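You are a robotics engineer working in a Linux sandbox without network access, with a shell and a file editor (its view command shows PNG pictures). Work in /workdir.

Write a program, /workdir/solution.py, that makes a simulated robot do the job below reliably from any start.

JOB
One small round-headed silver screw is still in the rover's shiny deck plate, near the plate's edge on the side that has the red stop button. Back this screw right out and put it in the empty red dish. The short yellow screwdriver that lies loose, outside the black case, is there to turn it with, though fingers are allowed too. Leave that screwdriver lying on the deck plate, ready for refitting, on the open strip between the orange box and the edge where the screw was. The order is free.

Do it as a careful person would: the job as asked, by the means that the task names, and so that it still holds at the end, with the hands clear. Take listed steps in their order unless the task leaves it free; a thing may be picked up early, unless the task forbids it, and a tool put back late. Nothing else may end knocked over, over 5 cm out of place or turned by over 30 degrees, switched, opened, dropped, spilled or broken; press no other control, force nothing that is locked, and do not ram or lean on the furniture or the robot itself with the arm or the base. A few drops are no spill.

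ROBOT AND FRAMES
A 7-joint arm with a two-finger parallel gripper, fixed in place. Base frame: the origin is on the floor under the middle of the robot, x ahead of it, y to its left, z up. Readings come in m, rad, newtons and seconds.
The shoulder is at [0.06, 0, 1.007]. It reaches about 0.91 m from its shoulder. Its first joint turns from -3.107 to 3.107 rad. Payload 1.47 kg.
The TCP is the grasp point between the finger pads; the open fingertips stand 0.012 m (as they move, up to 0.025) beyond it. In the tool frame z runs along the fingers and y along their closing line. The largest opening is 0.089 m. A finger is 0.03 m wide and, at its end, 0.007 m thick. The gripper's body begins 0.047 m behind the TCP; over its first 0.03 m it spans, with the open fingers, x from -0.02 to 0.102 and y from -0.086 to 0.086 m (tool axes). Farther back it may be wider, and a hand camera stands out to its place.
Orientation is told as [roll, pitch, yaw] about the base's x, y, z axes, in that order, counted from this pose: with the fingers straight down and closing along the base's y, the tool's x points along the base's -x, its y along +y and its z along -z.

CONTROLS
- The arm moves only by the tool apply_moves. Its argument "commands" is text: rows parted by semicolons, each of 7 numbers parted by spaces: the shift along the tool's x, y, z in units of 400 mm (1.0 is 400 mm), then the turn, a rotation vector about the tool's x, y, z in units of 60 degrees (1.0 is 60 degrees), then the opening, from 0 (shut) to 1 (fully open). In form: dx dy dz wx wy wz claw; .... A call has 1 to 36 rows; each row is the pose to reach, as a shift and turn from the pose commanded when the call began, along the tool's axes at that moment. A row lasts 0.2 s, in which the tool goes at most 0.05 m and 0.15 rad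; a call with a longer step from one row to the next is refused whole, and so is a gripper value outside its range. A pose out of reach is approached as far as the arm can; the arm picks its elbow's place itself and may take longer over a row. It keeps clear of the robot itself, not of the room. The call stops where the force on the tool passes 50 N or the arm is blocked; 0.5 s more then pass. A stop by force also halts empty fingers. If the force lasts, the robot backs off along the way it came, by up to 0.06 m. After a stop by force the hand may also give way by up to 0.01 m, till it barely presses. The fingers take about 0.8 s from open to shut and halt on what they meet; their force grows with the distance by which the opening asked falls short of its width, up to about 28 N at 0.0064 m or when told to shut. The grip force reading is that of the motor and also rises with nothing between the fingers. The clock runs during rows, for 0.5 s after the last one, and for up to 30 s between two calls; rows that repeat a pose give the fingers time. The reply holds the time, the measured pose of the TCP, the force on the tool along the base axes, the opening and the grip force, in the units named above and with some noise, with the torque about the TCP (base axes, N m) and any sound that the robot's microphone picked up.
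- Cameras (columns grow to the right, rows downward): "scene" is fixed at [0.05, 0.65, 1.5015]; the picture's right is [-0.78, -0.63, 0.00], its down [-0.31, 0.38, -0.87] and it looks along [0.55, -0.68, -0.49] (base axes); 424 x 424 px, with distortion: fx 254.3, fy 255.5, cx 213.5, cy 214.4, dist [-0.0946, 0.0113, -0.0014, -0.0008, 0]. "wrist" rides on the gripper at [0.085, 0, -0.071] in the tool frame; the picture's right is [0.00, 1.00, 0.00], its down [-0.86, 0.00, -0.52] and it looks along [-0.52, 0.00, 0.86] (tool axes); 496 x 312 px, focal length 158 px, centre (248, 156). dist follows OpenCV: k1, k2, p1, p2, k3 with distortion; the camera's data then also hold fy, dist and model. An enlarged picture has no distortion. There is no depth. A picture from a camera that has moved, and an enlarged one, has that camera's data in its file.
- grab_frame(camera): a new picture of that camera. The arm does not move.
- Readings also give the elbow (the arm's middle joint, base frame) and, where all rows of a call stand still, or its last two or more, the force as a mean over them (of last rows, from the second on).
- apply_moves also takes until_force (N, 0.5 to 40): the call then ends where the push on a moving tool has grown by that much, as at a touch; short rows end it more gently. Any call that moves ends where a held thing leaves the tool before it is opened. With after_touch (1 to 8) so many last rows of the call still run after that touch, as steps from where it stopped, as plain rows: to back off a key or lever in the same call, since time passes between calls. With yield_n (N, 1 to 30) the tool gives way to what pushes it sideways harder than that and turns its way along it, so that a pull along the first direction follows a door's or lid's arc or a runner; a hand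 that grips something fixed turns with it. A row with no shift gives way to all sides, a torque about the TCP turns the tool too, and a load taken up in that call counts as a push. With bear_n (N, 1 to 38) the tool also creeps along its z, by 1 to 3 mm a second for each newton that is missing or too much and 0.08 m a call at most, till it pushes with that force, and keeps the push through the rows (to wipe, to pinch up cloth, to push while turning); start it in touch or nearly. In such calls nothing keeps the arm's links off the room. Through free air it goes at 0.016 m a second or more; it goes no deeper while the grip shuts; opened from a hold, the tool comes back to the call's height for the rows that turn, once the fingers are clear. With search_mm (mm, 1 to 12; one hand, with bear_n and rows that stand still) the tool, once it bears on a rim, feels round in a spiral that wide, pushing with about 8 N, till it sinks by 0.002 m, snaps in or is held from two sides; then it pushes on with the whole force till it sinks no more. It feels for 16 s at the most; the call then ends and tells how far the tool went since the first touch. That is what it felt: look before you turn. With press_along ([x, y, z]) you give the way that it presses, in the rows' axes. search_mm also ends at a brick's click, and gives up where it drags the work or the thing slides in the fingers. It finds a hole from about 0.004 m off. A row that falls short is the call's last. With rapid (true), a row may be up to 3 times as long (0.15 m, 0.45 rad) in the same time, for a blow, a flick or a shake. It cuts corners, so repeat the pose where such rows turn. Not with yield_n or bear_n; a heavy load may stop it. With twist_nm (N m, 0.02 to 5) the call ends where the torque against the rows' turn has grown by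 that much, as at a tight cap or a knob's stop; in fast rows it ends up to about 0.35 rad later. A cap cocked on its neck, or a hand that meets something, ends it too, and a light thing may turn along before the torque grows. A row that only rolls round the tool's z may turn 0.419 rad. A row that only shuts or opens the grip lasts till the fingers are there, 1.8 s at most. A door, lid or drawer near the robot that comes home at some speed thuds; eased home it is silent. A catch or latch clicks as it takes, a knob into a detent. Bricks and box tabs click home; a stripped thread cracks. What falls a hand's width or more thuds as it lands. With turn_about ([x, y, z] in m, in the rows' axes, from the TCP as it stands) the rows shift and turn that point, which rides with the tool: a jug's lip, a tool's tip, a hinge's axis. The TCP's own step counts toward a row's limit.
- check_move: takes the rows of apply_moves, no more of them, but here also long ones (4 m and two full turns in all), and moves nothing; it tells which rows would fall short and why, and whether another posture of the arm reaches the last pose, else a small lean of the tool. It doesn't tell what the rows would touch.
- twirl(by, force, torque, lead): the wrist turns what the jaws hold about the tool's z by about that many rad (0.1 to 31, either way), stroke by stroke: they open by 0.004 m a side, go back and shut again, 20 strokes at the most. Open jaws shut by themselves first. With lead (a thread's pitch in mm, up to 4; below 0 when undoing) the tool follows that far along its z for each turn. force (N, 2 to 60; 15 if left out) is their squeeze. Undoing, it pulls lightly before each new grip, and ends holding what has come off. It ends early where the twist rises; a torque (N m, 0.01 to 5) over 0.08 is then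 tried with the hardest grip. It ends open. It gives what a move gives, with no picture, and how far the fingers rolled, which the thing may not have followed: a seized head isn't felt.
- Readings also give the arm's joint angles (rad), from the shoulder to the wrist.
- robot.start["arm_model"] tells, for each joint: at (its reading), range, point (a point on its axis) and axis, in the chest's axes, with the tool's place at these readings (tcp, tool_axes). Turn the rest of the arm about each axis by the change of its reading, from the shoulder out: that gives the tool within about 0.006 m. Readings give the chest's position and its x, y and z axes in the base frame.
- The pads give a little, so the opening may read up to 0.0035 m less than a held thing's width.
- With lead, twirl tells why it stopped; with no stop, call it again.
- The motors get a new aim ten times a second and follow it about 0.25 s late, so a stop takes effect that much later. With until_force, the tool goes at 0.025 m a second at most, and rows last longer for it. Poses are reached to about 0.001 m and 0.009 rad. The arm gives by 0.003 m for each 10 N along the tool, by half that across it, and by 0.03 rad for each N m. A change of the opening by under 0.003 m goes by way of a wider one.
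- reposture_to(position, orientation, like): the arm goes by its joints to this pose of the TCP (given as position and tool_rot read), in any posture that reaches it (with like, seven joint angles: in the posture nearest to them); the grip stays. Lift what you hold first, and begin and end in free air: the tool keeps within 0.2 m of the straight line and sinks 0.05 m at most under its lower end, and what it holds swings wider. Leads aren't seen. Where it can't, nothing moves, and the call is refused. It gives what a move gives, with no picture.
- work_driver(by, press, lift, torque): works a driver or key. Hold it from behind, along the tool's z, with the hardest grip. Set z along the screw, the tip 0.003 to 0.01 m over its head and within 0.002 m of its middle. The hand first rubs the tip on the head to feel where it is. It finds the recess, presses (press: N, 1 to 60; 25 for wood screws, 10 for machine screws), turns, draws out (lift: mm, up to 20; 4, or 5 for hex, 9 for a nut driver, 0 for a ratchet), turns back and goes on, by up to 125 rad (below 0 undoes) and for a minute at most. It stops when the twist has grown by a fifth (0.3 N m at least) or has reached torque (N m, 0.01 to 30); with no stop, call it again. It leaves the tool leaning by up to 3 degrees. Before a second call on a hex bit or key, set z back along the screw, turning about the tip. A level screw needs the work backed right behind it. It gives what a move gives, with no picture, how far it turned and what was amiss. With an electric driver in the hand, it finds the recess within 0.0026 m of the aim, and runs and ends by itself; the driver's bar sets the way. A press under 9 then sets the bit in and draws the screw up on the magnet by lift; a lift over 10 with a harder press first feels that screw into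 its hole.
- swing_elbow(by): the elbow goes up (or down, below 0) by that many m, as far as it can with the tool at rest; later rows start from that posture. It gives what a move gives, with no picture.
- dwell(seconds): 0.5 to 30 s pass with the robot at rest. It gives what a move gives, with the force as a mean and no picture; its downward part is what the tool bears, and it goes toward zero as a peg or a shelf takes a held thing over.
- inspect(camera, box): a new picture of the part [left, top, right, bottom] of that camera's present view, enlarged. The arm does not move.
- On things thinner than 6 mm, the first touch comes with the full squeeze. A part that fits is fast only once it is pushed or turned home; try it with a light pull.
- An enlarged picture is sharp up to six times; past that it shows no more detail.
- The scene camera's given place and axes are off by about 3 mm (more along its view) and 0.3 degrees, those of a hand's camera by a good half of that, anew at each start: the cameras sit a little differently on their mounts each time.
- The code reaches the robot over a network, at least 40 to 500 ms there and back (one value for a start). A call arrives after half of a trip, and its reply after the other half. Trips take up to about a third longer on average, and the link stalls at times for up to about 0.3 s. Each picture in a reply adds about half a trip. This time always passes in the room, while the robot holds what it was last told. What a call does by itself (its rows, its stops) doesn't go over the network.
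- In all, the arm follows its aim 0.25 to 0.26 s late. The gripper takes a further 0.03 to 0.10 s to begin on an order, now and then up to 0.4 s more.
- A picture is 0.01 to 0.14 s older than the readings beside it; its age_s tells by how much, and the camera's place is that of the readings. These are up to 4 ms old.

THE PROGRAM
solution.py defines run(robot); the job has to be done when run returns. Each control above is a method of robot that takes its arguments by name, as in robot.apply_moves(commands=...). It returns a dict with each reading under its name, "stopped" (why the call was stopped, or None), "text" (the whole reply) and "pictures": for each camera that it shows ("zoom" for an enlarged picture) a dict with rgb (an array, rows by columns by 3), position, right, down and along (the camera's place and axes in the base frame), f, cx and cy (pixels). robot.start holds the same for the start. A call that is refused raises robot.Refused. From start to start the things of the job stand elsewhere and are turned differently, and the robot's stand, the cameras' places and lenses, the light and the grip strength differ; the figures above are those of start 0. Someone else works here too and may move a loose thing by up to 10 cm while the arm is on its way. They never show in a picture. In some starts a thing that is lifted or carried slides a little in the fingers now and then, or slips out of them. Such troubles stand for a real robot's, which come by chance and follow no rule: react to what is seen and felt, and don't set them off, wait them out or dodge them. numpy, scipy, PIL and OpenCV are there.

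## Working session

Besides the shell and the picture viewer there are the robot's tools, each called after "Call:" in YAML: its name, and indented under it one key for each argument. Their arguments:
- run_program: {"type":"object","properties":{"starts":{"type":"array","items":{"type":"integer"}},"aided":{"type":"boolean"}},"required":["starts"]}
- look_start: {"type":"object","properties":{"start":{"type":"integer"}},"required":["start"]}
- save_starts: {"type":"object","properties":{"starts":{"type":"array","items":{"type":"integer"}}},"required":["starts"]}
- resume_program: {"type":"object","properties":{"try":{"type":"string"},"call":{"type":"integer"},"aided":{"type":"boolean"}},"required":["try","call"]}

Start 0 reads:
time: 0.0
position: [0.2826, 0.1509, 1.2912]
tool_rot: [0.0, 0.0, 0.0]
wrist_force: [-0.5, 0.0, 0.2]
wrist_torque: [-0.01, 0.02, 0.0]
width: 0.0886
finger_force: 0.0
joint angles: [1.042, -0.414, -0.25, 1.429, -0.117, 2.112, -2.389]
elbow: [0.0341, -0.0695, 1.2964]
chest position: [0.0, -0.0002, 1.0072]
chest axes: [[1.0, -0.0002, 0.0], [0.0002, 1.0, 0.0], [0.0, 0.0, 1.0]]
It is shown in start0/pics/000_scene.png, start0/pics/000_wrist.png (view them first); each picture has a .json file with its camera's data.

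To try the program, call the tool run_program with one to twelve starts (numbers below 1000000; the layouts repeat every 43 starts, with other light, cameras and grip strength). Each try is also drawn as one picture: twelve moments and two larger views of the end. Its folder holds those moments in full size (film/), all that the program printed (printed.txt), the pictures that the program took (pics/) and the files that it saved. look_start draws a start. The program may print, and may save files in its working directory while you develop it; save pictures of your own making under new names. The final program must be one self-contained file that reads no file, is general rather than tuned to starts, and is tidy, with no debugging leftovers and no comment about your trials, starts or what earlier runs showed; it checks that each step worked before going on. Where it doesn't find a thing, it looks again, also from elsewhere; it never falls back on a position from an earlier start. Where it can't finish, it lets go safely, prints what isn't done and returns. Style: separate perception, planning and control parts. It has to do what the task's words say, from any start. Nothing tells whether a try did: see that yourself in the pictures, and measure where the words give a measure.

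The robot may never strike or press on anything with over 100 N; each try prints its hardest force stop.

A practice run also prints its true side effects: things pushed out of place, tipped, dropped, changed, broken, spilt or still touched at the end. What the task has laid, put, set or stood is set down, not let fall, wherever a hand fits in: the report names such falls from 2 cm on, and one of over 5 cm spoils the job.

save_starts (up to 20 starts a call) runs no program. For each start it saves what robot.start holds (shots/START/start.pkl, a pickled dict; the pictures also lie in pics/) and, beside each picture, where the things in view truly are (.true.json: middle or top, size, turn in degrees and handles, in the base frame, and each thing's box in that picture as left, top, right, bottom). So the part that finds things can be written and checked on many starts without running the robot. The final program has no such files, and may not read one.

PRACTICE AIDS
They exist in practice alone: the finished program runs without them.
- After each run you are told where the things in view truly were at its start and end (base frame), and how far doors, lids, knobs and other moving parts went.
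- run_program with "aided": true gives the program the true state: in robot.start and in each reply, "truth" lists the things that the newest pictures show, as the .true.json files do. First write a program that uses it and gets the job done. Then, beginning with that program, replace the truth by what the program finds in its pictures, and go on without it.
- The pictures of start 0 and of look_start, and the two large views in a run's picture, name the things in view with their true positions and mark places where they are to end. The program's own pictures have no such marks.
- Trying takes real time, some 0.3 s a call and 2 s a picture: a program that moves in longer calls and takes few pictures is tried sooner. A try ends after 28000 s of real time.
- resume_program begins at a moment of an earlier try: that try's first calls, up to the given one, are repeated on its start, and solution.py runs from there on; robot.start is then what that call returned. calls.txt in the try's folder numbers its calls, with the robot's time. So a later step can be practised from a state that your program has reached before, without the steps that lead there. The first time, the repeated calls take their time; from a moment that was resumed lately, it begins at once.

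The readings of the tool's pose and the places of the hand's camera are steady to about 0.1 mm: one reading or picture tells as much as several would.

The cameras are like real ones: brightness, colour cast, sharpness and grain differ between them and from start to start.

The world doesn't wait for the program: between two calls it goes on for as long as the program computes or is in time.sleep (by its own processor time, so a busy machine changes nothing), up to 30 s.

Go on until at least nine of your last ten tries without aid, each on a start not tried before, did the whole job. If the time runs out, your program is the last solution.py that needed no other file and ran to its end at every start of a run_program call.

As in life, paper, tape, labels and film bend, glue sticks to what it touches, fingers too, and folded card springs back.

```bash
cd /workdir; ls -laR . | head -50; cat start0/pics/*.json; nproc; free -g; python3 -c "import cv2, scipy, numpy; print(cv2.__version__, scipy.__version__, numpy.__version__)"; pip list 2>/dev/null
```

```text
.:
total 16
drwxr-xr-x  4 agent agent 4096 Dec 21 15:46 .
drwxr-xr-x 22 root  root  4096 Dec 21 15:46 ..
drwxr-xr-x  2 agent agent 4096 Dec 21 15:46 pics
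drwxr-xr-x  3 agent agent 4096 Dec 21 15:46 start0

./pics:
total 8
drwxr-xr-x 2 agent agent 4096 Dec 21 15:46 .
drwxr-xr-x 4 agent agent 4096 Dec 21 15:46 ..

./start0:
total 12
drwxr-xr-x 3 agent agent 4096 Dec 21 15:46 .
drwxr-xr-x 4 agent agent 4096 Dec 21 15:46 ..
drwxr-xr-x 2 agent agent 4096 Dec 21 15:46 pics

./start0/pics:
total 500
drwxr-xr-x 2 agent agent   4096 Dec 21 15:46 .
drwxr-xr-x 3 agent agent   4096 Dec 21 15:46 ..
-rw-r--r-- 1 agent agent    271 Jan  1  1970 000_scene.json
-rw-r--r-- 1 agent agent 269473 Jan  1  1970 000_scene.png
-rw-r--r-- 1 agent agent    195 Jan  1  1970 000_wrist.json
-rw-r--r-- 1 agent agent 223459 Jan  1  1970 000_wrist.png
{"position": [0.05, 0.65, 1.5015], "right": [-0.779, -0.627, 0.0], "down": [-0.308, 0.3827, -0.871], "along": [0.5461, -0.6786, -0.4913], "f": 254.3, "cx": 213.5, "cy": 214.4, "fy": 255.5, "dist": [-0.0946, 0.0113, -0.0014, -0.0008, 0], "model": "radial", "age_s": 0.046}{"position": [0.1978, 0.1507, 1.3614], "right": [0.001, 1.0, 0.0004], "down": [0.8554, -0.0011, 0.5182], "along": [0.5182, -0.0001, -0.8554], "f": 158.5, "cx": 248.0, "cy": 156.0, "age_s": 0.029}2
               total        used        free      shared  buff/cache   available
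Mem:               3           0           3           0           0           3
Swap:              0           0           0
4.12.0 1.16.1 2.3.5
```

View /workdir/start0/pics/000_scene.png

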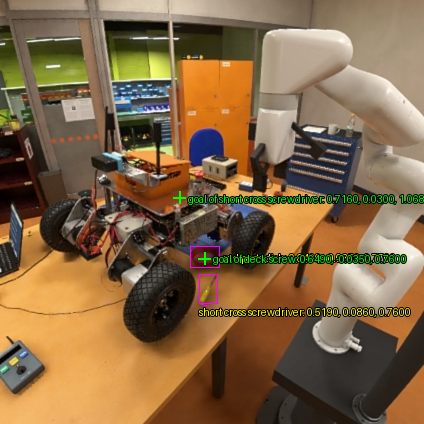

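View /workdir/start0/pics/000_wrist.png

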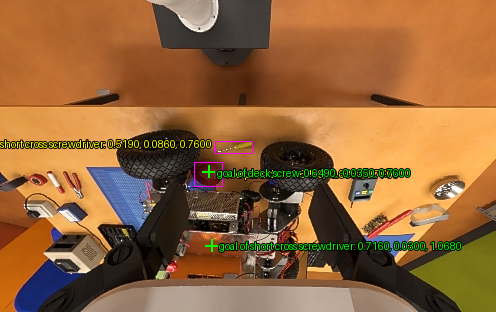

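Call:
save_starts:
  starts: [0,1,2,3,4,5,6,7,8,9,10,11,12,13,14,15,16,17,18,19]

```text
shots/0: start.pkl, pics/000_scene.true.json, pics/000_wrist.true.json
shots/1: start.pkl, pics/000_scene.true.json, pics/000_wrist.true.json
shots/2: start.pkl, pics/000_scene.true.json, pics/000_wrist.true.json
shots/3: start.pkl, pics/000_scene.true.json, pics/000_wrist.true.json
shots/4: start.pkl, pics/000_scene.true.json, pics/000_wrist.true.json
shots/5: start.pkl, pics/000_scene.true.json, pics/000_wrist.true.json
shots/6: start.pkl, pics/000_scene.true.json, pics/000_wrist.true.json
shots/7: start.pkl, pics/000_scene.true.json, pics/000_wrist.true.json
shots/8: start.pkl, pics/000_scene.true.json, pics/000_wrist.true.json
shots/9: start.pkl, pics/000_scene.true.json, pics/000_wrist.true.json
shots/10: start.pkl, pics/000_scene.true.json, pics/000_wrist.true.json
shots/11: start.pkl, pics/000_scene.true.json, pics/000_wrist.true.json
shots/12: start.pkl, pics/000_scene.true.json, pics/000_wrist.true.json
start 13: the simulator could not run this start; take another
shots/14: start.pkl, pics/000_scene.true.json, pics/000_wrist.true.json
shots/15: start.pkl, pics/000_scene.true.json, pics/000_wrist.true.json
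shots/16: start.pkl, pics/000_scene.true.json, pics/000_wrist.true.json
shots/17: start.pkl, pics/000_scene.true.json, pics/000_wrist.true.json
shots/18: start.pkl, pics/000_scene.true.json, pics/000_wrist.true.json
shots/19: start.pkl, pics/000_scene.true.json, pics/000_wrist.true.json
```

Call:
look_start:
  start: 1

```text
time: 0.0
position: [0.3909, 0.1169, 1.2553]
tool_rot: [0.0, 0.0, 0.0]
wrist_force: [0.2, 0.2, -0.3]
wrist_torque: [-0.03, 0.02, -0.01]
width: 0.0888
finger_force: 0.1
joint angles: [1.696, -0.469, -0.84, 1.4, -0.387, 2.037, -2.409]
elbow: [0.1124, -0.094, 1.2825]
chest position: [0.0001, 0.0001, 1.0069]
chest axes: [[1.0, -0.0002, 0.0], [0.0002, 1.0, 0.0], [0.0, 0.0, 1.0]]
pictures: runs/002_start1/pics/000_scene.png, runs/002_start1/pics/000_wrist.png
```

```bash
cd /workdir; ls -R shots/0 runs; cat shots/0/pics/*.true.json; echo; python3 -c "
import pickle
s=pickle.load(open('shots/0/start.pkl','rb'))
for k,v in s.items():
    if k!='pictures': print(k, repr(v))
for k,v in s['pictures'].items(): print(k,{a:(b if a!='rgb' else b.shape) for a,b in v.items()})
"
```

```text
runs:
002_start1

runs/002_start1:
pics

runs/002_start1/pics:
000_scene.json
000_scene.png
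000_wrist.json
000_wrist.png

shots/0:
pics
start.pkl

shots/0/pics:
000_scene.json
000_scene.png
000_scene.true.json
000_wrist.json
000_wrist.png
000_wrist.true.json
{"time_s": 0.0, "things": [{"name": "red parts dish", "centre": [0.649, -0.035, 0.77], "size": [0.128, 0.125, 0.035], "yaw": 149.0, "tilt": 0, "foot_top_z": [0.753, 0.788], "box": [190, 246, 219, 267]}, {"name": "short cross screwdriver", "centre": [0.519, 0.086, 0.76], "size": [0.165, 0.02, 0.02], "yaw": -73.0, "tilt": 0, "foot_top_z": [0.75, 0.77], "box": [199, 274, 217, 303]}, {"name": "rover deck", "top": [0.716, 0.03, 1.068], "size": [0.13, 0.1], "yaw": -90.0}]}{"time_s": 0.0, "things": [{"name": "red parts dish", "centre": [0.649, -0.035, 0.77], "size": [0.128, 0.125, 0.035], "yaw": 149.0, "tilt": 0, "foot_top_z": [0.753, 0.788], "box": [194, 162, 222, 186]}, {"name": "short cross screwdriver", "centre": [0.519, 0.086, 0.76], "size": [0.165, 0.02, 0.02], "yaw": -73.0, "tilt": 0, "foot_top_z": [0.75, 0.77], "box": [215, 141, 252, 153]}, {"name": "rover deck", "top": [0.716, 0.03, 1.068], "size": [0.13, 0.1], "yaw": -90.0}]}
stopped None
text 'time: 0.0\nposition: [0.2826, 0.1509, 1.2912]\ntool_rot: [0.0, 0.0, 0.0]\nwrist_force: [-0.5, 0.0, 0.2]\nwrist_torque: [-0.01, 0.02, 0.0]\nwidth: 0.0886\nfinger_force: 0.0\njoint angles: [1.042, -0.414, -0.25, 1.429, -0.117, 2.112, -2.389]\nelbow: [0.0341, -0.0695, 1.2964]\nchest position: [0.0, -0.0002, 1.0072]\nchest axes: [[1.0, -0.0002, 0.0], [0.0002, 1.0, 0.0], [0.0, 0.0, 1.0]]'
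time 0.0
position [0.2826, 0.1509, 1.2912]
tool_rot [0.0, 0.0, 0.0]
wrist_force [-0.5, 0.0, 0.2]
wrist_torque [-0.01, 0.02, 0.0]
width 0.0886
finger_force 0.0
joint angles [1.042, -0.414, -0.25, 1.429, -0.117, 2.112, -2.389]
elbow [0.0341, -0.0695, 1.2964]
chest position [0.0, -0.0002, 1.0072]
chest axes [[1.0, -0.0002, 0.0], [0.0002, 1.0, 0.0], [0.0, 0.0, 1.0]]
arm_model {'at': [1.04249, -0.41329, -0.25045, 1.42925, -0.11606, 2.11098, -2.38883], 'range': [[-3.05433, 3.05433], [-2.02458, 2.05949], [-3.05433, 3.05433], [-0.05236, 3.15905], [-3.05433, 3.05433], [-1.65806, 3.10669], [-3.05433, 3.05433]], 'point': [[0.06, 0.0, 0.0], [0.06, 0.0, 0.0], [0.0007, -0.1016, 0.2683], [0.0354, -0.068, 0.2888], [0.2271, 0.0991, 0.531], [0.2271, 0.0991, 0.531], [0.2825, 0.1511, 0.434]], 'axis': [[0.0, 0.0, 1.0], [-0.8637, 0.5041, 0.0], [-0.2025, -0.3469, 0.9158], [-0.7223, 0.6844, 0.0995], [0.6261, 0.586, 0.5144], [-0.6834, 0.73, 0.0002], [-0.0001, 0.0002, -1.0]], 'slides': [False, False, False, False, False, False, False], 'tcp': [0.2825, 0.1511, 0.2842], 'tool_axes': [[-1.0, 0.0004, 0.0001], [0.0004, 1.0, 0.0002], [-0.0001, 0.0002, -1.0]]}
scene {'position': array([0.05  , 0.65  , 1.5015]), 'right': array([-0.779, -0.627,  0.   ]), 'down': array([-0.308 ,  0.3827, -0.871 ]), 'along': array([ 0.5461, -0.6786, -0.4913]), 'f': 254.3, 'cx': 213.5, 'cy': 214.4, 'fy': 255.5, 'dist': array([-0.0946,  0.0113, -0.0014, -0.0008,  0.    ]), 'model': 'radial', 'age_s': 0.046, 'rgb': (424, 424, 3)}
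wrist {'position': array([0.1978, 0.1507, 1.3614]), 'right': array([1.e-03, 1.e+00, 4.e-04]), 'down': array([ 0.8554, -0.0011,  0.5182]), 'along': array([ 5.182e-01, -1.000e-04, -8.554e-01]), 'f': 158.5, 'cx': 248.0, 'cy': 156.0, 'age_s': 0.029, 'rgb': (312, 496, 3)}
```

View /workdir/runs/002_start1/pics/000_scene.png

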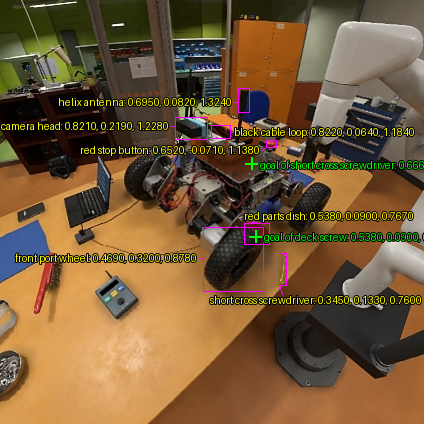

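View /workdir/runs/002_start1/pics/000_wrist.png

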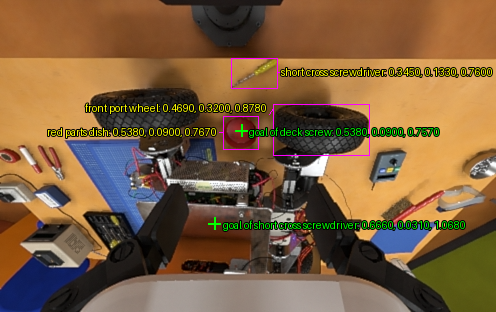

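```bash
cd /workdir; cat > summ.py <<'E'
import json,glob,pickle,os
for s in sorted(int(x) for x in os.listdir('shots')):
    if not os.path.exists(f'shots/{s}/start.pkl'): continue
    st=pickle.load(open(f'shots/{s}/start.pkl','rb'))
    th={}
    for c in ('scene','wrist'):
        for t in json.load(open(f'shots/{s}/pics/000_{c}.true.json'))['things']:
            th[t['name']]=t
    print(s,'tcp',st['position'],st['tool_rot'],'chest',st['chest position'],'cam',st['pictures']['scene']['position'], st['pictures']['wrist']['f'])
    for n,t in th.items():
        print('    ',n,{k:v for k,v in t.items() if k not in('name','box')})
E
python3 summ.py
```

```text
0 tcp [0.2826, 0.1509, 1.2912] [0.0, 0.0, 0.0] chest [0.0, -0.0002, 1.0072] cam [0.05   0.65   1.5015] 158.5
     red parts dish {'centre': [0.649, -0.035, 0.77], 'size': [0.128, 0.125, 0.035], 'yaw': 149.0, 'tilt': 0, 'foot_top_z': [0.753, 0.788]}
     short cross screwdriver {'centre': [0.519, 0.086, 0.76], 'size': [0.165, 0.02, 0.02], 'yaw': -73.0, 'tilt': 0, 'foot_top_z': [0.75, 0.77]}
     rover deck {'top': [0.716, 0.03, 1.068], 'size': [0.13, 0.1], 'yaw': -90.0}
1 tcp [0.3909, 0.1169, 1.2553] [0.0, 0.0, 0.0] chest [0.0001, 0.0001, 1.0069] cam [0.22   0.65   1.5015] 158.5
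     red parts dish {'centre': [0.538, 0.09, 0.767], 'size': [0.128, 0.125, 0.035], 'yaw': -144.0, 'tilt': 0, 'foot_top_z': [0.75, 0.785]}
     short cross screwdriver {'centre': [0.345, 0.133, 0.76], 'size': [0.165, 0.02, 0.02], 'yaw': -62.0, 'tilt': 0, 'foot_top_z': [0.75, 0.77]}
     rover deck {'top': [0.666, 0.031, 1.068], 'size': [0.13, 0.1], 'yaw': -90.0}
     helix antenna {'centre': [0.695, 0.082, 1.324], 'size': [0.03, 0.03, 0.066], 'yaw': -90.0, 'tilt': 5, 'foot_top_z': [1.29, 1.359]}
     red stop button {'centre': [0.652, -0.071, 1.138], 'handles': [[0.651, -0.071, 1.14]], 'moves': 'slides', 'axis': [0.04, 0.07, -1.0], 'now': 0.0, 'shut_open': [0.0, 0.006]}
     front port wheel {'centre': [0.469, 0.32, 0.878], 'handles': [[0.464, 0.317, 0.99]], 'moves': 'turns', 'axis': [-1.0, 0.0, -0.04], 'pivot': [0.469, 0.32, 0.878], 'now': 2.3, 'shut_open': [0.0, 360.0]}
     black cable loop {'centre': [0.822, 0.064, 1.184], 'moves': 'slides', 'axis': [0.04, 0.07, -1.0], 'now': -0.0, 'shut_open': [0.0, 0.018]}
     camera head {'centre': [0.821, 0.219, 1.228], 'handles': [[0.82, 0.23, 1.248]], 'moves': 'turns', 'axis': [1.0, 0.0, 0.04], 'pivot': [0.819, 0.17, 1.237], 'now': -0.0, 'shut_open': [0.0, 50.0]}
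2 tcp [0.3993, 0.1131, 1.2554] [0.0, 0.0, 0.0] chest [0.0001, 0.0002, 1.007] cam [ 0.05   -0.65    1.6628] 158.5
     red parts dish {'centre': [0.63, 0.217, 0.77], 'size': [0.128, 0.125, 0.035], 'yaw': -42.0, 'tilt': 0, 'foot_top_z': [0.752, 0.788]}
     short cross screwdriver {'centre': [0.296, 0.096, 0.76], 'size': [0.165, 0.02, 0.02], 'yaw': -68.0, 'tilt': 0, 'foot_top_z': [0.75, 0.77]}
     rover deck {'top': [0.617, 0.031, 1.068], 'size': [0.13, 0.1], 'yaw': -90.0}
     helix antenna {'centre': [0.646, 0.082, 1.324], 'size': [0.03, 0.03, 0.066], 'yaw': -90.0, 'tilt': 5, 'foot_top_z': [1.29, 1.359]}
     red stop button {'centre': [0.602, -0.071, 1.138], 'handles': [[0.602, -0.071, 1.14]], 'moves': 'slides', 'axis': [0.04, 0.07, -1.0], 'now': 0.0, 'shut_open': [0.0, 0.006]}
     black cable loop {'centre': [0.772, 0.063, 1.184], 'moves': 'slides', 'axis': [0.04, 0.07, -1.0], 'now': -0.0, 'shut_open': [0.0, 0.018]}
     camera head {'centre': [0.772, 0.219, 1.228], 'handles': [[0.771, 0.23, 1.248]], 'moves': 'turns', 'axis': [1.0, 0.0, 0.04], 'pivot': [0.77, 0.17, 1.237], 'now': -0.0, 'shut_open': [0.0, 50.0]}
     orange box lid {'centre': [0.788, -0.016, 1.187], 'handles': [[0.711, 0.066, 1.198]], 'moves': 'turns', 'axis': [1.0, 0.0, 0.04], 'pivot': [0.792, -0.095, 1.175], 'now': 5.8, 'shut_open': [6.0, 118.0]}
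     front port wheel {'centre': [0.42, 0.32, 0.878], 'handles': [[0.415, 0.317, 0.99]], 'moves': 'turns', 'axis': [-1.0, 0.0, -0.04], 'pivot': [0.42, 0.32, 0.878], 'now': 2.4, 'shut_open': [0.0, 360.0]}
     rover {'centre': [0.723, 0.05, 1.053], 'size': [0.666, 0.576, 0.475], 'yaw': -90.0, 'tilt': 5, 'foot_top_z': [0.781, 1.326]}
     battery pack {'centre': [0.8, -0.026, 1.108], 'size': [0.068, 0.108, 0.048], 'yaw': -90.0, 'tilt': 5, 'foot_top_z': [1.079, 1.136]}
3 tcp [0.1249, 0.2951, 1.2557] [0.0, 0.0, 0.0] chest [0.0001, -0.0001, 1.007] cam [ 0.4    -0.65    1.5041] 158.5
     red parts dish {'centre': [0.206, 0.599, 0.77], 'size': [0.128, 0.125, 0.035], 'yaw': 157.0, 'tilt': 3, 'foot_top_z': [0.749, 0.791]}
     short cross screwdriver {'centre': [0.288, 0.3, 0.76], 'size': [0.165, 0.02, 0.02], 'yaw': 0.0, 'tilt': 0, 'foot_top_z': [0.75, 0.77]}
     rover deck {'top': [0.369, 0.615, 1.068], 'size': [0.13, 0.1], 'yaw': 0.0}
     front port wheel {'centre': [0.079, 0.419, 0.878], 'handles': [[0.084, 0.414, 0.99]], 'moves': 'turns', 'axis': [0.0, -1.0, -0.04], 'pivot': [0.079, 0.418, 0.878], 'now': 1.6, 'shut_open': [0.0, 360.0]}
     helix antenna {'centre': [0.318, 0.644, 1.324], 'size': [0.03, 0.03, 0.066], 'yaw': 0.0, 'tilt': 5, 'foot_top_z': [1.29, 1.359]}
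4 tcp [0.3809, 0.0909, 1.2556] [0.0, 0.0, 0.0] chest [-0.0001, 0.0, 1.007] cam [0.05   0.5    1.5015] 158.5
     red parts dish {'centre': [0.616, 0.065, 0.769], 'size': [0.128, 0.125, 0.035], 'yaw': 175.0, 'tilt': 2, 'foot_top_z': [0.749, 0.789]}
     short cross screwdriver {'centre': [0.473, 0.216, 0.76], 'size': [0.165, 0.02, 0.02], 'yaw': 68.0, 'tilt': 0, 'foot_top_z': [0.75, 0.77]}
     rover deck {'top': [0.666, 0.082, 1.068], 'size': [0.13, 0.1], 'yaw': -90.0}
     red stop button {'centre': [0.651, -0.021, 1.138], 'handles': [[0.65, -0.021, 1.14]], 'moves': 'slides', 'axis': [0.04, 0.07, -1.0], 'now': 0.0, 'shut_open': [0.0, 0.006]}
     helix antenna {'centre': [0.695, 0.133, 1.324], 'size': [0.03, 0.03, 0.066], 'yaw': -90.0, 'tilt': 5, 'foot_top_z': [1.29, 1.359]}
     rear port wheel {'centre': [0.417, -0.096, 0.878], 'handles': [[0.413, -0.111, 0.989]], 'moves': 'turns', 'axis': [-1.0, 0.0, -0.04], 'pivot': [0.417, -0.096, 0.878], 'now': -3.7, 'shut_open': [0.0, 360.0]}
5 tcp [0.2912, 0.1336, 1.3458] [0.0, 0.0, 0.0] chest [-0.0, 0.0001, 1.0071] cam [0.22   0.5    1.5015] 158.5
     red parts dish {'centre': [0.587, 0.138, 0.767], 'size': [0.128, 0.125, 0.035], 'yaw': 101.0, 'tilt': 0, 'foot_top_z': [0.75, 0.785]}
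     short cross screwdriver {'centre': [0.39, 0.249, 0.76], 'size': [0.165, 0.02, 0.02], 'yaw': 96.0, 'tilt': 0, 'foot_top_z': [0.75, 0.77]}
     rover deck {'top': [0.716, 0.081, 1.068], 'size': [0.13, 0.1], 'yaw': -90.0}
6 tcp [0.3328, -0.1504, 1.2555] [0.0, 0.0, 0.0] chest [0.0001, 0.0, 1.007] cam [0.05   0.65   1.5015] 158.5
     red parts dish {'centre': [0.457, -0.365, 0.769], 'size': [0.128, 0.125, 0.035], 'yaw': -6.0, 'tilt': 2, 'foot_top_z': [0.749, 0.79]}
     short cross screwdriver {'centre': [0.382, -0.116, 0.76], 'size': [0.165, 0.02, 0.02], 'yaw': -98.0, 'tilt': 0, 'foot_top_z': [0.75, 0.77]}
     rover deck {'top': [0.524, -0.419, 1.067], 'size': [0.13, 0.1], 'yaw': -135.0}
     helix antenna {'centre': [0.581, -0.403, 1.324], 'size': [0.03, 0.03, 0.066], 'yaw': -135.0, 'tilt': 5, 'foot_top_z': [1.29, 1.359]}
     red stop button {'centre': [0.441, -0.481, 1.137], 'handles': [[0.441, -0.481, 1.14]], 'moves': 'slides', 'axis': [0.08, 0.02, -1.0], 'now': 0.0, 'shut_open': [0.0, 0.006]}
7 tcp [0.3896, 0.0422, 1.2556] [0.0, 0.0, 0.0] chest [0.0002, 0.0001, 1.007] cam [0.05   0.5    1.5015] 158.5
     red parts dish {'centre': [0.438, -0.17, 0.767], 'size': [0.128, 0.125, 0.035], 'yaw': -22.0, 'tilt': 0, 'foot_top_z': [0.75, 0.785]}
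     short cross screwdriver {'centre': [0.345, -0.084, 0.76], 'size': [0.165, 0.02, 0.02], 'yaw': -128.0, 'tilt': 0, 'foot_top_z': [0.75, 0.77]}
     rover deck {'top': [0.529, -0.343, 1.068], 'size': [0.13, 0.1], 'yaw': -135.0}
     helix antenna {'centre': [0.585, -0.327, 1.324], 'size': [0.03, 0.03, 0.066], 'yaw': -135.0, 'tilt': 5, 'foot_top_z': [1.29, 1.359]}
     front port wheel {'centre': [0.593, 0.001, 0.878], 'handles': [[0.587, 0.002, 0.99]], 'moves': 'turns', 'axis': [-0.71, 0.7, -0.04], 'pivot': [0.593, 0.001, 0.878], 'now': 2.3, 'shut_open': [0.0, 360.0]}
8 tcp [0.2269, 0.3191, 1.2556] [0.0, 0.0, 0.0] chest [-0.0, -0.0001, 1.007] cam [0.4    0.65   1.6616] 158.5
     red parts dish {'centre': [0.581, 0.091, 0.767], 'size': [0.128, 0.125, 0.035], 'yaw': -38.0, 'tilt': 0, 'foot_top_z': [0.75, 0.785]}
     short cross screwdriver {'centre': [0.407, 0.153, 0.76], 'size': [0.165, 0.02, 0.02], 'yaw': 47.0, 'tilt': 0, 'foot_top_z': [0.75, 0.77]}
     rover deck {'top': [0.716, 0.031, 1.068], 'size': [0.13, 0.1], 'yaw': -90.0}
9 tcp [0.3832, 0.0799, 1.2556] [0.0, 0.0, 0.0] chest [0.0001, 0.0, 1.0069] cam [0.22   0.5    1.5015] 158.5
     red parts dish {'centre': [0.503, 0.156, 0.767], 'size': [0.128, 0.125, 0.035], 'yaw': -103.0, 'tilt': 0, 'foot_top_z': [0.75, 0.785]}
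     short cross screwdriver {'centre': [0.405, 0.231, 0.76], 'size': [0.165, 0.02, 0.02], 'yaw': -142.0, 'tilt': 0, 'foot_top_z': [0.75, 0.77]}
     rover deck {'top': [0.626, 0.317, 1.068], 'size': [0.13, 0.1], 'yaw': -45.0}
     red stop button {'centre': [0.688, 0.234, 1.138], 'handles': [[0.688, 0.234, 1.14]], 'moves': 'slides', 'axis': [-0.02, 0.08, -1.0], 'now': 0.0, 'shut_open': [0.0, 0.006]}
     helix antenna {'centre': [0.61, 0.373, 1.324], 'size': [0.03, 0.03, 0.066], 'yaw': -45.0, 'tilt': 5, 'foot_top_z': [1.29, 1.359]}
     rear port wheel {'centre': [0.577, 0.015, 0.878], 'handles': [[0.586, 0.0, 0.988]], 'moves': 'turns', 'axis': [-0.7, -0.71, -0.04], 'pivot': [0.577, 0.015, 0.878], 'now': -4.7, 'shut_open': [0.0, 360.0]}
10 tcp [0.3918, -0.0022, 1.2557] [0.0, 0.0, 0.002] chest [-0.0, 0.0, 1.0069] cam [0.22   0.5    1.5023] 158.5
     deck screw {'centre': [0.54, 0.331, 1.073], 'size': [0.009, 0.009, 0.022], 'yaw': -45.0, 'tilt': 5, 'foot_top_z': [1.061, 1.084]}
     red parts dish {'centre': [0.409, 0.448, 0.767], 'size': [0.128, 0.125, 0.035], 'yaw': -164.0, 'tilt': 0, 'foot_top_z': [0.75, 0.785]}
     short cross screwdriver {'centre': [0.345, 0.15, 0.76], 'size': [0.165, 0.02, 0.02], 'yaw': -45.0, 'tilt': 0, 'foot_top_z': [0.75, 0.77]}
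     rover deck {'top': [0.627, 0.315, 1.068], 'size': [0.13, 0.1], 'yaw': -45.0}
     red stop button {'centre': [0.689, 0.232, 1.138], 'handles': [[0.689, 0.232, 1.14]], 'moves': 'slides', 'axis': [-0.02, 0.08, -1.0], 'now': 0.0, 'shut_open': [0.0, 0.006]}
     rear port wheel {'centre': [0.578, 0.014, 0.878], 'handles': [[0.586, -0.001, 0.989]], 'moves': 'turns', 'axis': [-0.71, -0.71, -0.04], 'pivot': [0.578, 0.014, 0.878], 'now': -4.5, 'shut_open': [0.0, 360.0]}
     helix antenna {'centre': [0.612, 0.372, 1.324], 'size': [0.03, 0.03, 0.066], 'yaw': -45.0, 'tilt': 5, 'foot_top_z': [1.29, 1.359]}
11 tcp [0.2971, -0.1202, 1.2983] [0.0, 0.0, 0.0] chest [0.0001, 0.0, 1.0071] cam [ 0.05   -0.65    1.6646] 158.5
     red parts dish {'centre': [0.758, 0.38, 0.769], 'size': [0.128, 0.125, 0.035], 'yaw': -48.0, 'tilt': 2, 'foot_top_z': [0.749, 0.789]}
     short cross screwdriver {'centre': [0.478, 0.165, 0.76], 'size': [0.165, 0.02, 0.02], 'yaw': 9.0, 'tilt': 0, 'foot_top_z': [0.75, 0.77]}
     rover deck {'top': [0.666, 0.031, 1.068], 'size': [0.13, 0.1], 'yaw': -90.0}
     red stop button {'centre': [0.651, -0.071, 1.138], 'handles': [[0.651, -0.071, 1.14]], 'moves': 'slides', 'axis': [0.04, 0.07, -1.0], 'now': 0.0, 'shut_open': [0.0, 0.006]}
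     rear port wheel {'centre': [0.418, -0.147, 0.878], 'handles': [[0.413, -0.164, 0.989]], 'moves': 'turns', 'axis': [-1.0, 0.0, -0.04], 'pivot': [0.418, -0.147, 0.878], 'now': -4.6, 'shut_open': [0.0, 360.0]}
     helix antenna {'centre': [0.695, 0.082, 1.324], 'size': [0.03, 0.03, 0.066], 'yaw': -90.0, 'tilt': 5, 'foot_top_z': [1.29, 1.359]}
12 tcp [0.2059, 0.3331, 1.2557] [0.0, 0.0, 0.0] chest [0.0001, -0.0001, 1.0069] cam [0.4    0.5    1.6728] 158.5
     red parts dish {'centre': [0.481, 0.007, 0.787], 'size': [0.128, 0.125, 0.035], 'yaw': 3.0, 'tilt': 24, 'foot_top_z': [0.74, 0.833]}
     short cross screwdriver {'centre': [0.383, 0.206, 0.76], 'size': [0.165, 0.02, 0.02], 'yaw': -106.0, 'tilt': 0, 'foot_top_z': [0.75, 0.77]}
     rover deck {'top': [0.728, 0.141, 1.077], 'size': [0.13, 0.1], 'yaw': -90.0}
14 tcp [0.3915, 0.009, 1.2557] [0.0, 0.0, 0.0] chest [-0.0001, -0.0001, 1.0071] cam [0.05   0.5    1.5015] 158.5
     red parts dish {'centre': [0.572, -0.077, 0.807], 'size': [0.128, 0.125, 0.035], 'yaw': -154.0, 'tilt': 68, 'foot_top_z': [0.725, 0.889]}
     short cross screwdriver {'centre': [0.491, 0.148, 0.76], 'size': [0.165, 0.02, 0.02], 'yaw': -152.0, 'tilt': 0, 'foot_top_z': [0.75, 0.77]}
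     rover deck {'top': [0.717, 0.027, 1.068], 'size': [0.13, 0.1], 'yaw': -90.0}
     red stop button {'centre': [0.702, -0.075, 1.138], 'handles': [[0.702, -0.075, 1.14]], 'moves': 'slides', 'axis': [0.04, 0.07, -1.0], 'now': 0.0, 'shut_open': [0.0, 0.006]}
     helix antenna {'centre': [0.746, 0.079, 1.324], 'size': [0.03, 0.03, 0.066], 'yaw': -90.0, 'tilt': 5, 'foot_top_z': [1.29, 1.359]}
     rear port wheel {'centre': [0.469, -0.151, 0.878], 'handles': [[0.464, -0.165, 0.989]], 'moves': 'turns', 'axis': [-1.0, 0.0, -0.04], 'pivot': [0.469, -0.151, 0.878], 'now': -3.4, 'shut_open': [0.0, 360.0]}
15 tcp [0.2848, -0.1471, 1.3052] [0.0, 0.001, 0.0] chest [0.0001, 0.0001, 1.0071] cam [0.05   0.5    1.5016] 158.5
     red parts dish {'centre': [0.499, 0.051, 0.767], 'size': [0.128, 0.125, 0.035], 'yaw': 124.0, 'tilt': 0, 'foot_top_z': [0.75, 0.785]}
     short cross screwdriver {'centre': [0.35, 0.162, 0.76], 'size': [0.165, 0.02, 0.02], 'yaw': -90.0, 'tilt': 0, 'foot_top_z': [0.75, 0.77]}
     rover deck {'top': [0.666, 0.071, 1.067], 'size': [0.13, 0.1], 'yaw': -89.0}
     red stop button {'centre': [0.652, -0.031, 1.137], 'handles': [[0.652, -0.031, 1.14]], 'moves': 'slides', 'axis': [0.04, 0.07, -1.0], 'now': 0.0, 'shut_open': [0.0, 0.006]}
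     rear port wheel {'centre': [0.42, -0.109, 0.878], 'handles': [[0.415, -0.123, 0.989]], 'moves': 'turns', 'axis': [-1.0, -0.01, -0.04], 'pivot': [0.42, -0.109, 0.878], 'now': -3.4, 'shut_open': [0.0, 360.0]}
16 tcp [0.0639, -0.3138, 1.2556] [0.0, 0.0, 0.0] chest [0.0, 0.0001, 1.0067] cam [0.4    0.5    1.6615] 158.5
     deck screw {'centre': [0.153, -0.566, 1.073], 'size': [0.009, 0.009, 0.022], 'yaw': -180.0, 'tilt': 5, 'foot_top_z': [1.061, 1.084]}
     red parts dish {'centre': [0.114, -0.409, 0.767], 'size': [0.128, 0.125, 0.035], 'yaw': -118.0, 'tilt': 0, 'foot_top_z': [0.75, 0.785]}
     short cross screwdriver {'centre': [0.162, -0.3, 0.76], 'size': [0.165, 0.02, 0.02], 'yaw': 180.0, 'tilt': 0, 'foot_top_z': [0.75, 0.77]}
     rover deck {'top': [0.081, -0.616, 1.068], 'size': [0.13, 0.1], 'yaw': -180.0}
     helix antenna {'centre': [0.132, -0.645, 1.324], 'size': [0.03, 0.03, 0.066], 'yaw': -180.0, 'tilt': 5, 'foot_top_z': [1.29, 1.359]}
     rear port wheel {'centre': [-0.098, -0.369, 0.878], 'handles': [[-0.115, -0.364, 0.988]], 'moves': 'turns', 'axis': [0.0, 1.0, -0.04], 'pivot': [-0.098, -0.369, 0.878], 'now': -4.7, 'shut_open': [0.0, 360.0]}
17 tcp [0.3391, 0.2138, 1.2556] [0.0, 0.0, 0.0] chest [0.0, 0.0001, 1.007] cam [0.4011 0.6458 1.6582] 158.5
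     red parts dish {'centre': [0.471, 0.044, 0.767], 'size': [0.128, 0.125, 0.035], 'yaw': 108.0, 'tilt': 0, 'foot_top_z': [0.75, 0.785]}
     short cross screwdriver {'centre': [0.457, 0.212, 0.76], 'size': [0.165, 0.02, 0.02], 'yaw': 10.0, 'tilt': 0, 'foot_top_z': [0.75, 0.77]}
     rover deck {'top': [0.666, 0.081, 1.068], 'size': [0.13, 0.1], 'yaw': -90.0}
     helix antenna {'centre': [0.695, 0.132, 1.324], 'size': [0.03, 0.03, 0.066], 'yaw': -90.0, 'tilt': 5, 'foot_top_z': [1.29, 1.359]}
     red stop button {'centre': [0.652, -0.021, 1.138], 'handles': [[0.651, -0.021, 1.14]], 'moves': 'slides', 'axis': [0.04, 0.07, -1.0], 'now': 0.0, 'shut_open': [0.0, 0.006]}
     front port wheel {'centre': [0.469, 0.37, 0.878], 'handles': [[0.464, 0.367, 0.99]], 'moves': 'turns', 'axis': [-1.0, 0.0, -0.04], 'pivot': [0.469, 0.37, 0.878], 'now': 2.3, 'shut_open': [0.0, 360.0]}
     camera wing knob {'centre': [0.781, 0.221, 1.236], 'handles': [[0.777, 0.221, 1.236]], 'moves': 'turns', 'axis': [1.0, 0.0, 0.04], 'pivot': [0.789, 0.221, 1.236], 'now': -0.0, 'shut_open': [-90.0, 0.0]}
18 tcp [0.3462, 0.1828, 1.2553] [0.0, 0.0, 0.0] chest [-0.0, -0.0, 1.007] cam [0.0502 0.6499 1.5014] 158.5
     red parts dish {'centre': [0.459, 0.078, 0.767], 'size': [0.128, 0.125, 0.035], 'yaw': 162.0, 'tilt': 0, 'foot_top_z': [0.75, 0.785]}
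     short cross screwdriver {'centre': [0.275, 0.138, 0.76], 'size': [0.165, 0.02, 0.02], 'yaw': 95.0, 'tilt': 0, 'foot_top_z': [0.75, 0.77]}
     rover deck {'top': [0.616, 0.031, 1.068], 'size': [0.13, 0.1], 'yaw': -90.0}
     helix antenna {'centre': [0.645, 0.082, 1.324], 'size': [0.03, 0.03, 0.066], 'yaw': -90.0, 'tilt': 5, 'foot_top_z': [1.29, 1.359]}
     front port wheel {'centre': [0.419, 0.32, 0.878], 'handles': [[0.414, 0.316, 0.99]], 'moves': 'turns', 'axis': [-1.0, 0.0, -0.04], 'pivot': [0.419, 0.32, 0.878], 'now': 2.1, 'shut_open': [0.0, 360.0]}
     camera head {'centre': [0.771, 0.219, 1.228], 'handles': [[0.771, 0.229, 1.248]], 'moves': 'turns', 'axis': [1.0, 0.0, 0.04], 'pivot': [0.769, 0.17, 1.237], 'now': -0.0, 'shut_open': [0.0, 50.0]}
     black cable loop {'centre': [0.772, 0.063, 1.184], 'moves': 'slides', 'axis': [0.04, 0.07, -1.0], 'now': -0.0, 'shut_open': [0.0, 0.018]}
19 tcp [0.0599, -0.3145, 1.2554] [0.0, 0.0, -0.002] chest [-0.0001, 0.0, 1.0071] cam [0.4    0.5    1.6615] 158.5
     deck screw {'centre': [0.203, -0.566, 1.073], 'size': [0.009, 0.009, 0.022], 'yaw': -180.0, 'tilt': 5, 'foot_top_z': [1.061, 1.084]}
     red parts dish {'centre': [0.152, -0.409, 0.767], 'size': [0.128, 0.125, 0.035], 'yaw': 119.0, 'tilt': 0, 'foot_top_z': [0.75, 0.785]}
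     short cross screwdriver {'centre': [0.212, -0.3, 0.76], 'size': [0.165, 0.02, 0.02], 'yaw': 180.0, 'tilt': 0, 'foot_top_z': [0.75, 0.77]}
     rover deck {'top': [0.131, -0.616, 1.068], 'size': [0.13, 0.1], 'yaw': -180.0}
     red stop button {'centre': [0.029, -0.602, 1.138], 'handles': [[0.029, -0.602, 1.14]], 'moves': 'slides', 'axis': [0.07, -0.04, -1.0], 'now': 0.0, 'shut_open': [0.0, 0.006]}
     helix antenna {'centre': [0.182, -0.645, 1.324], 'size': [0.03, 0.03, 0.066], 'yaw': -180.0, 'tilt': 5, 'foot_top_z': [1.29, 1.359]}
     rear port wheel {'centre': [-0.048, -0.369, 0.878], 'handles': [[-0.065, -0.364, 0.988]], 'moves': 'turns', 'axis': [0.0, 1.0, -0.04], 'pivot': [-0.048, -0.369, 0.878], 'now': -4.7, 'shut_open': [0.0, 360.0]}
```

```bash
cd /workdir; mkdir -p tmp; cat > mos.py <<'E'
import sys,cv2,numpy as np
def mosaic(files,cols,out,scale=1,labels=None):
    ims=[cv2.imread(f) if isinstance(f,str) else f for f in files]
    ims=[cv2.resize(i,None,fx=scale,fy=scale,interpolation=cv2.INTER_CUBIC if scale>1 else cv2.INTER_AREA) for i in ims]
    h=max(i.shape[0] for i in ims);w=max(i.shape[1] for i in ims)
    rows=(len(ims)+cols-1)//cols
    M=np.zeros((rows*h,cols*w,3),np.uint8)
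    for k,i in enumerate(ims):
        i=i.copy()
        if labels: cv2.putText(i,str(labels[k]),(4,16),0,0.55,(0,255,255),2)
        M[k//cols*h:k//cols*h+i.shape[0],k%cols*w:k%cols*w+i.shape[1]]=i
    cv2.imwrite(out,M)
if __name__=='__main__':
    mosaic(sys.argv[4:],int(sys.argv[2]),sys.argv[1],float(sys.argv[3]),[f.split('/')[-1] for f in sys.argv[4:]])
E
python3 -c "
from mos import *
S=[0,2,3,4,5,6,7,8,9,10,11,12]
mosaic([f'shots/{s}/pics/000_wrist.png' for s in S],3,'tmp/w.png',1,S)
mosaic([f'shots/{s}/pics/000_scene.png' for s in S],4,'tmp/s.png',1,S)
"
```

```text
(no output)
```

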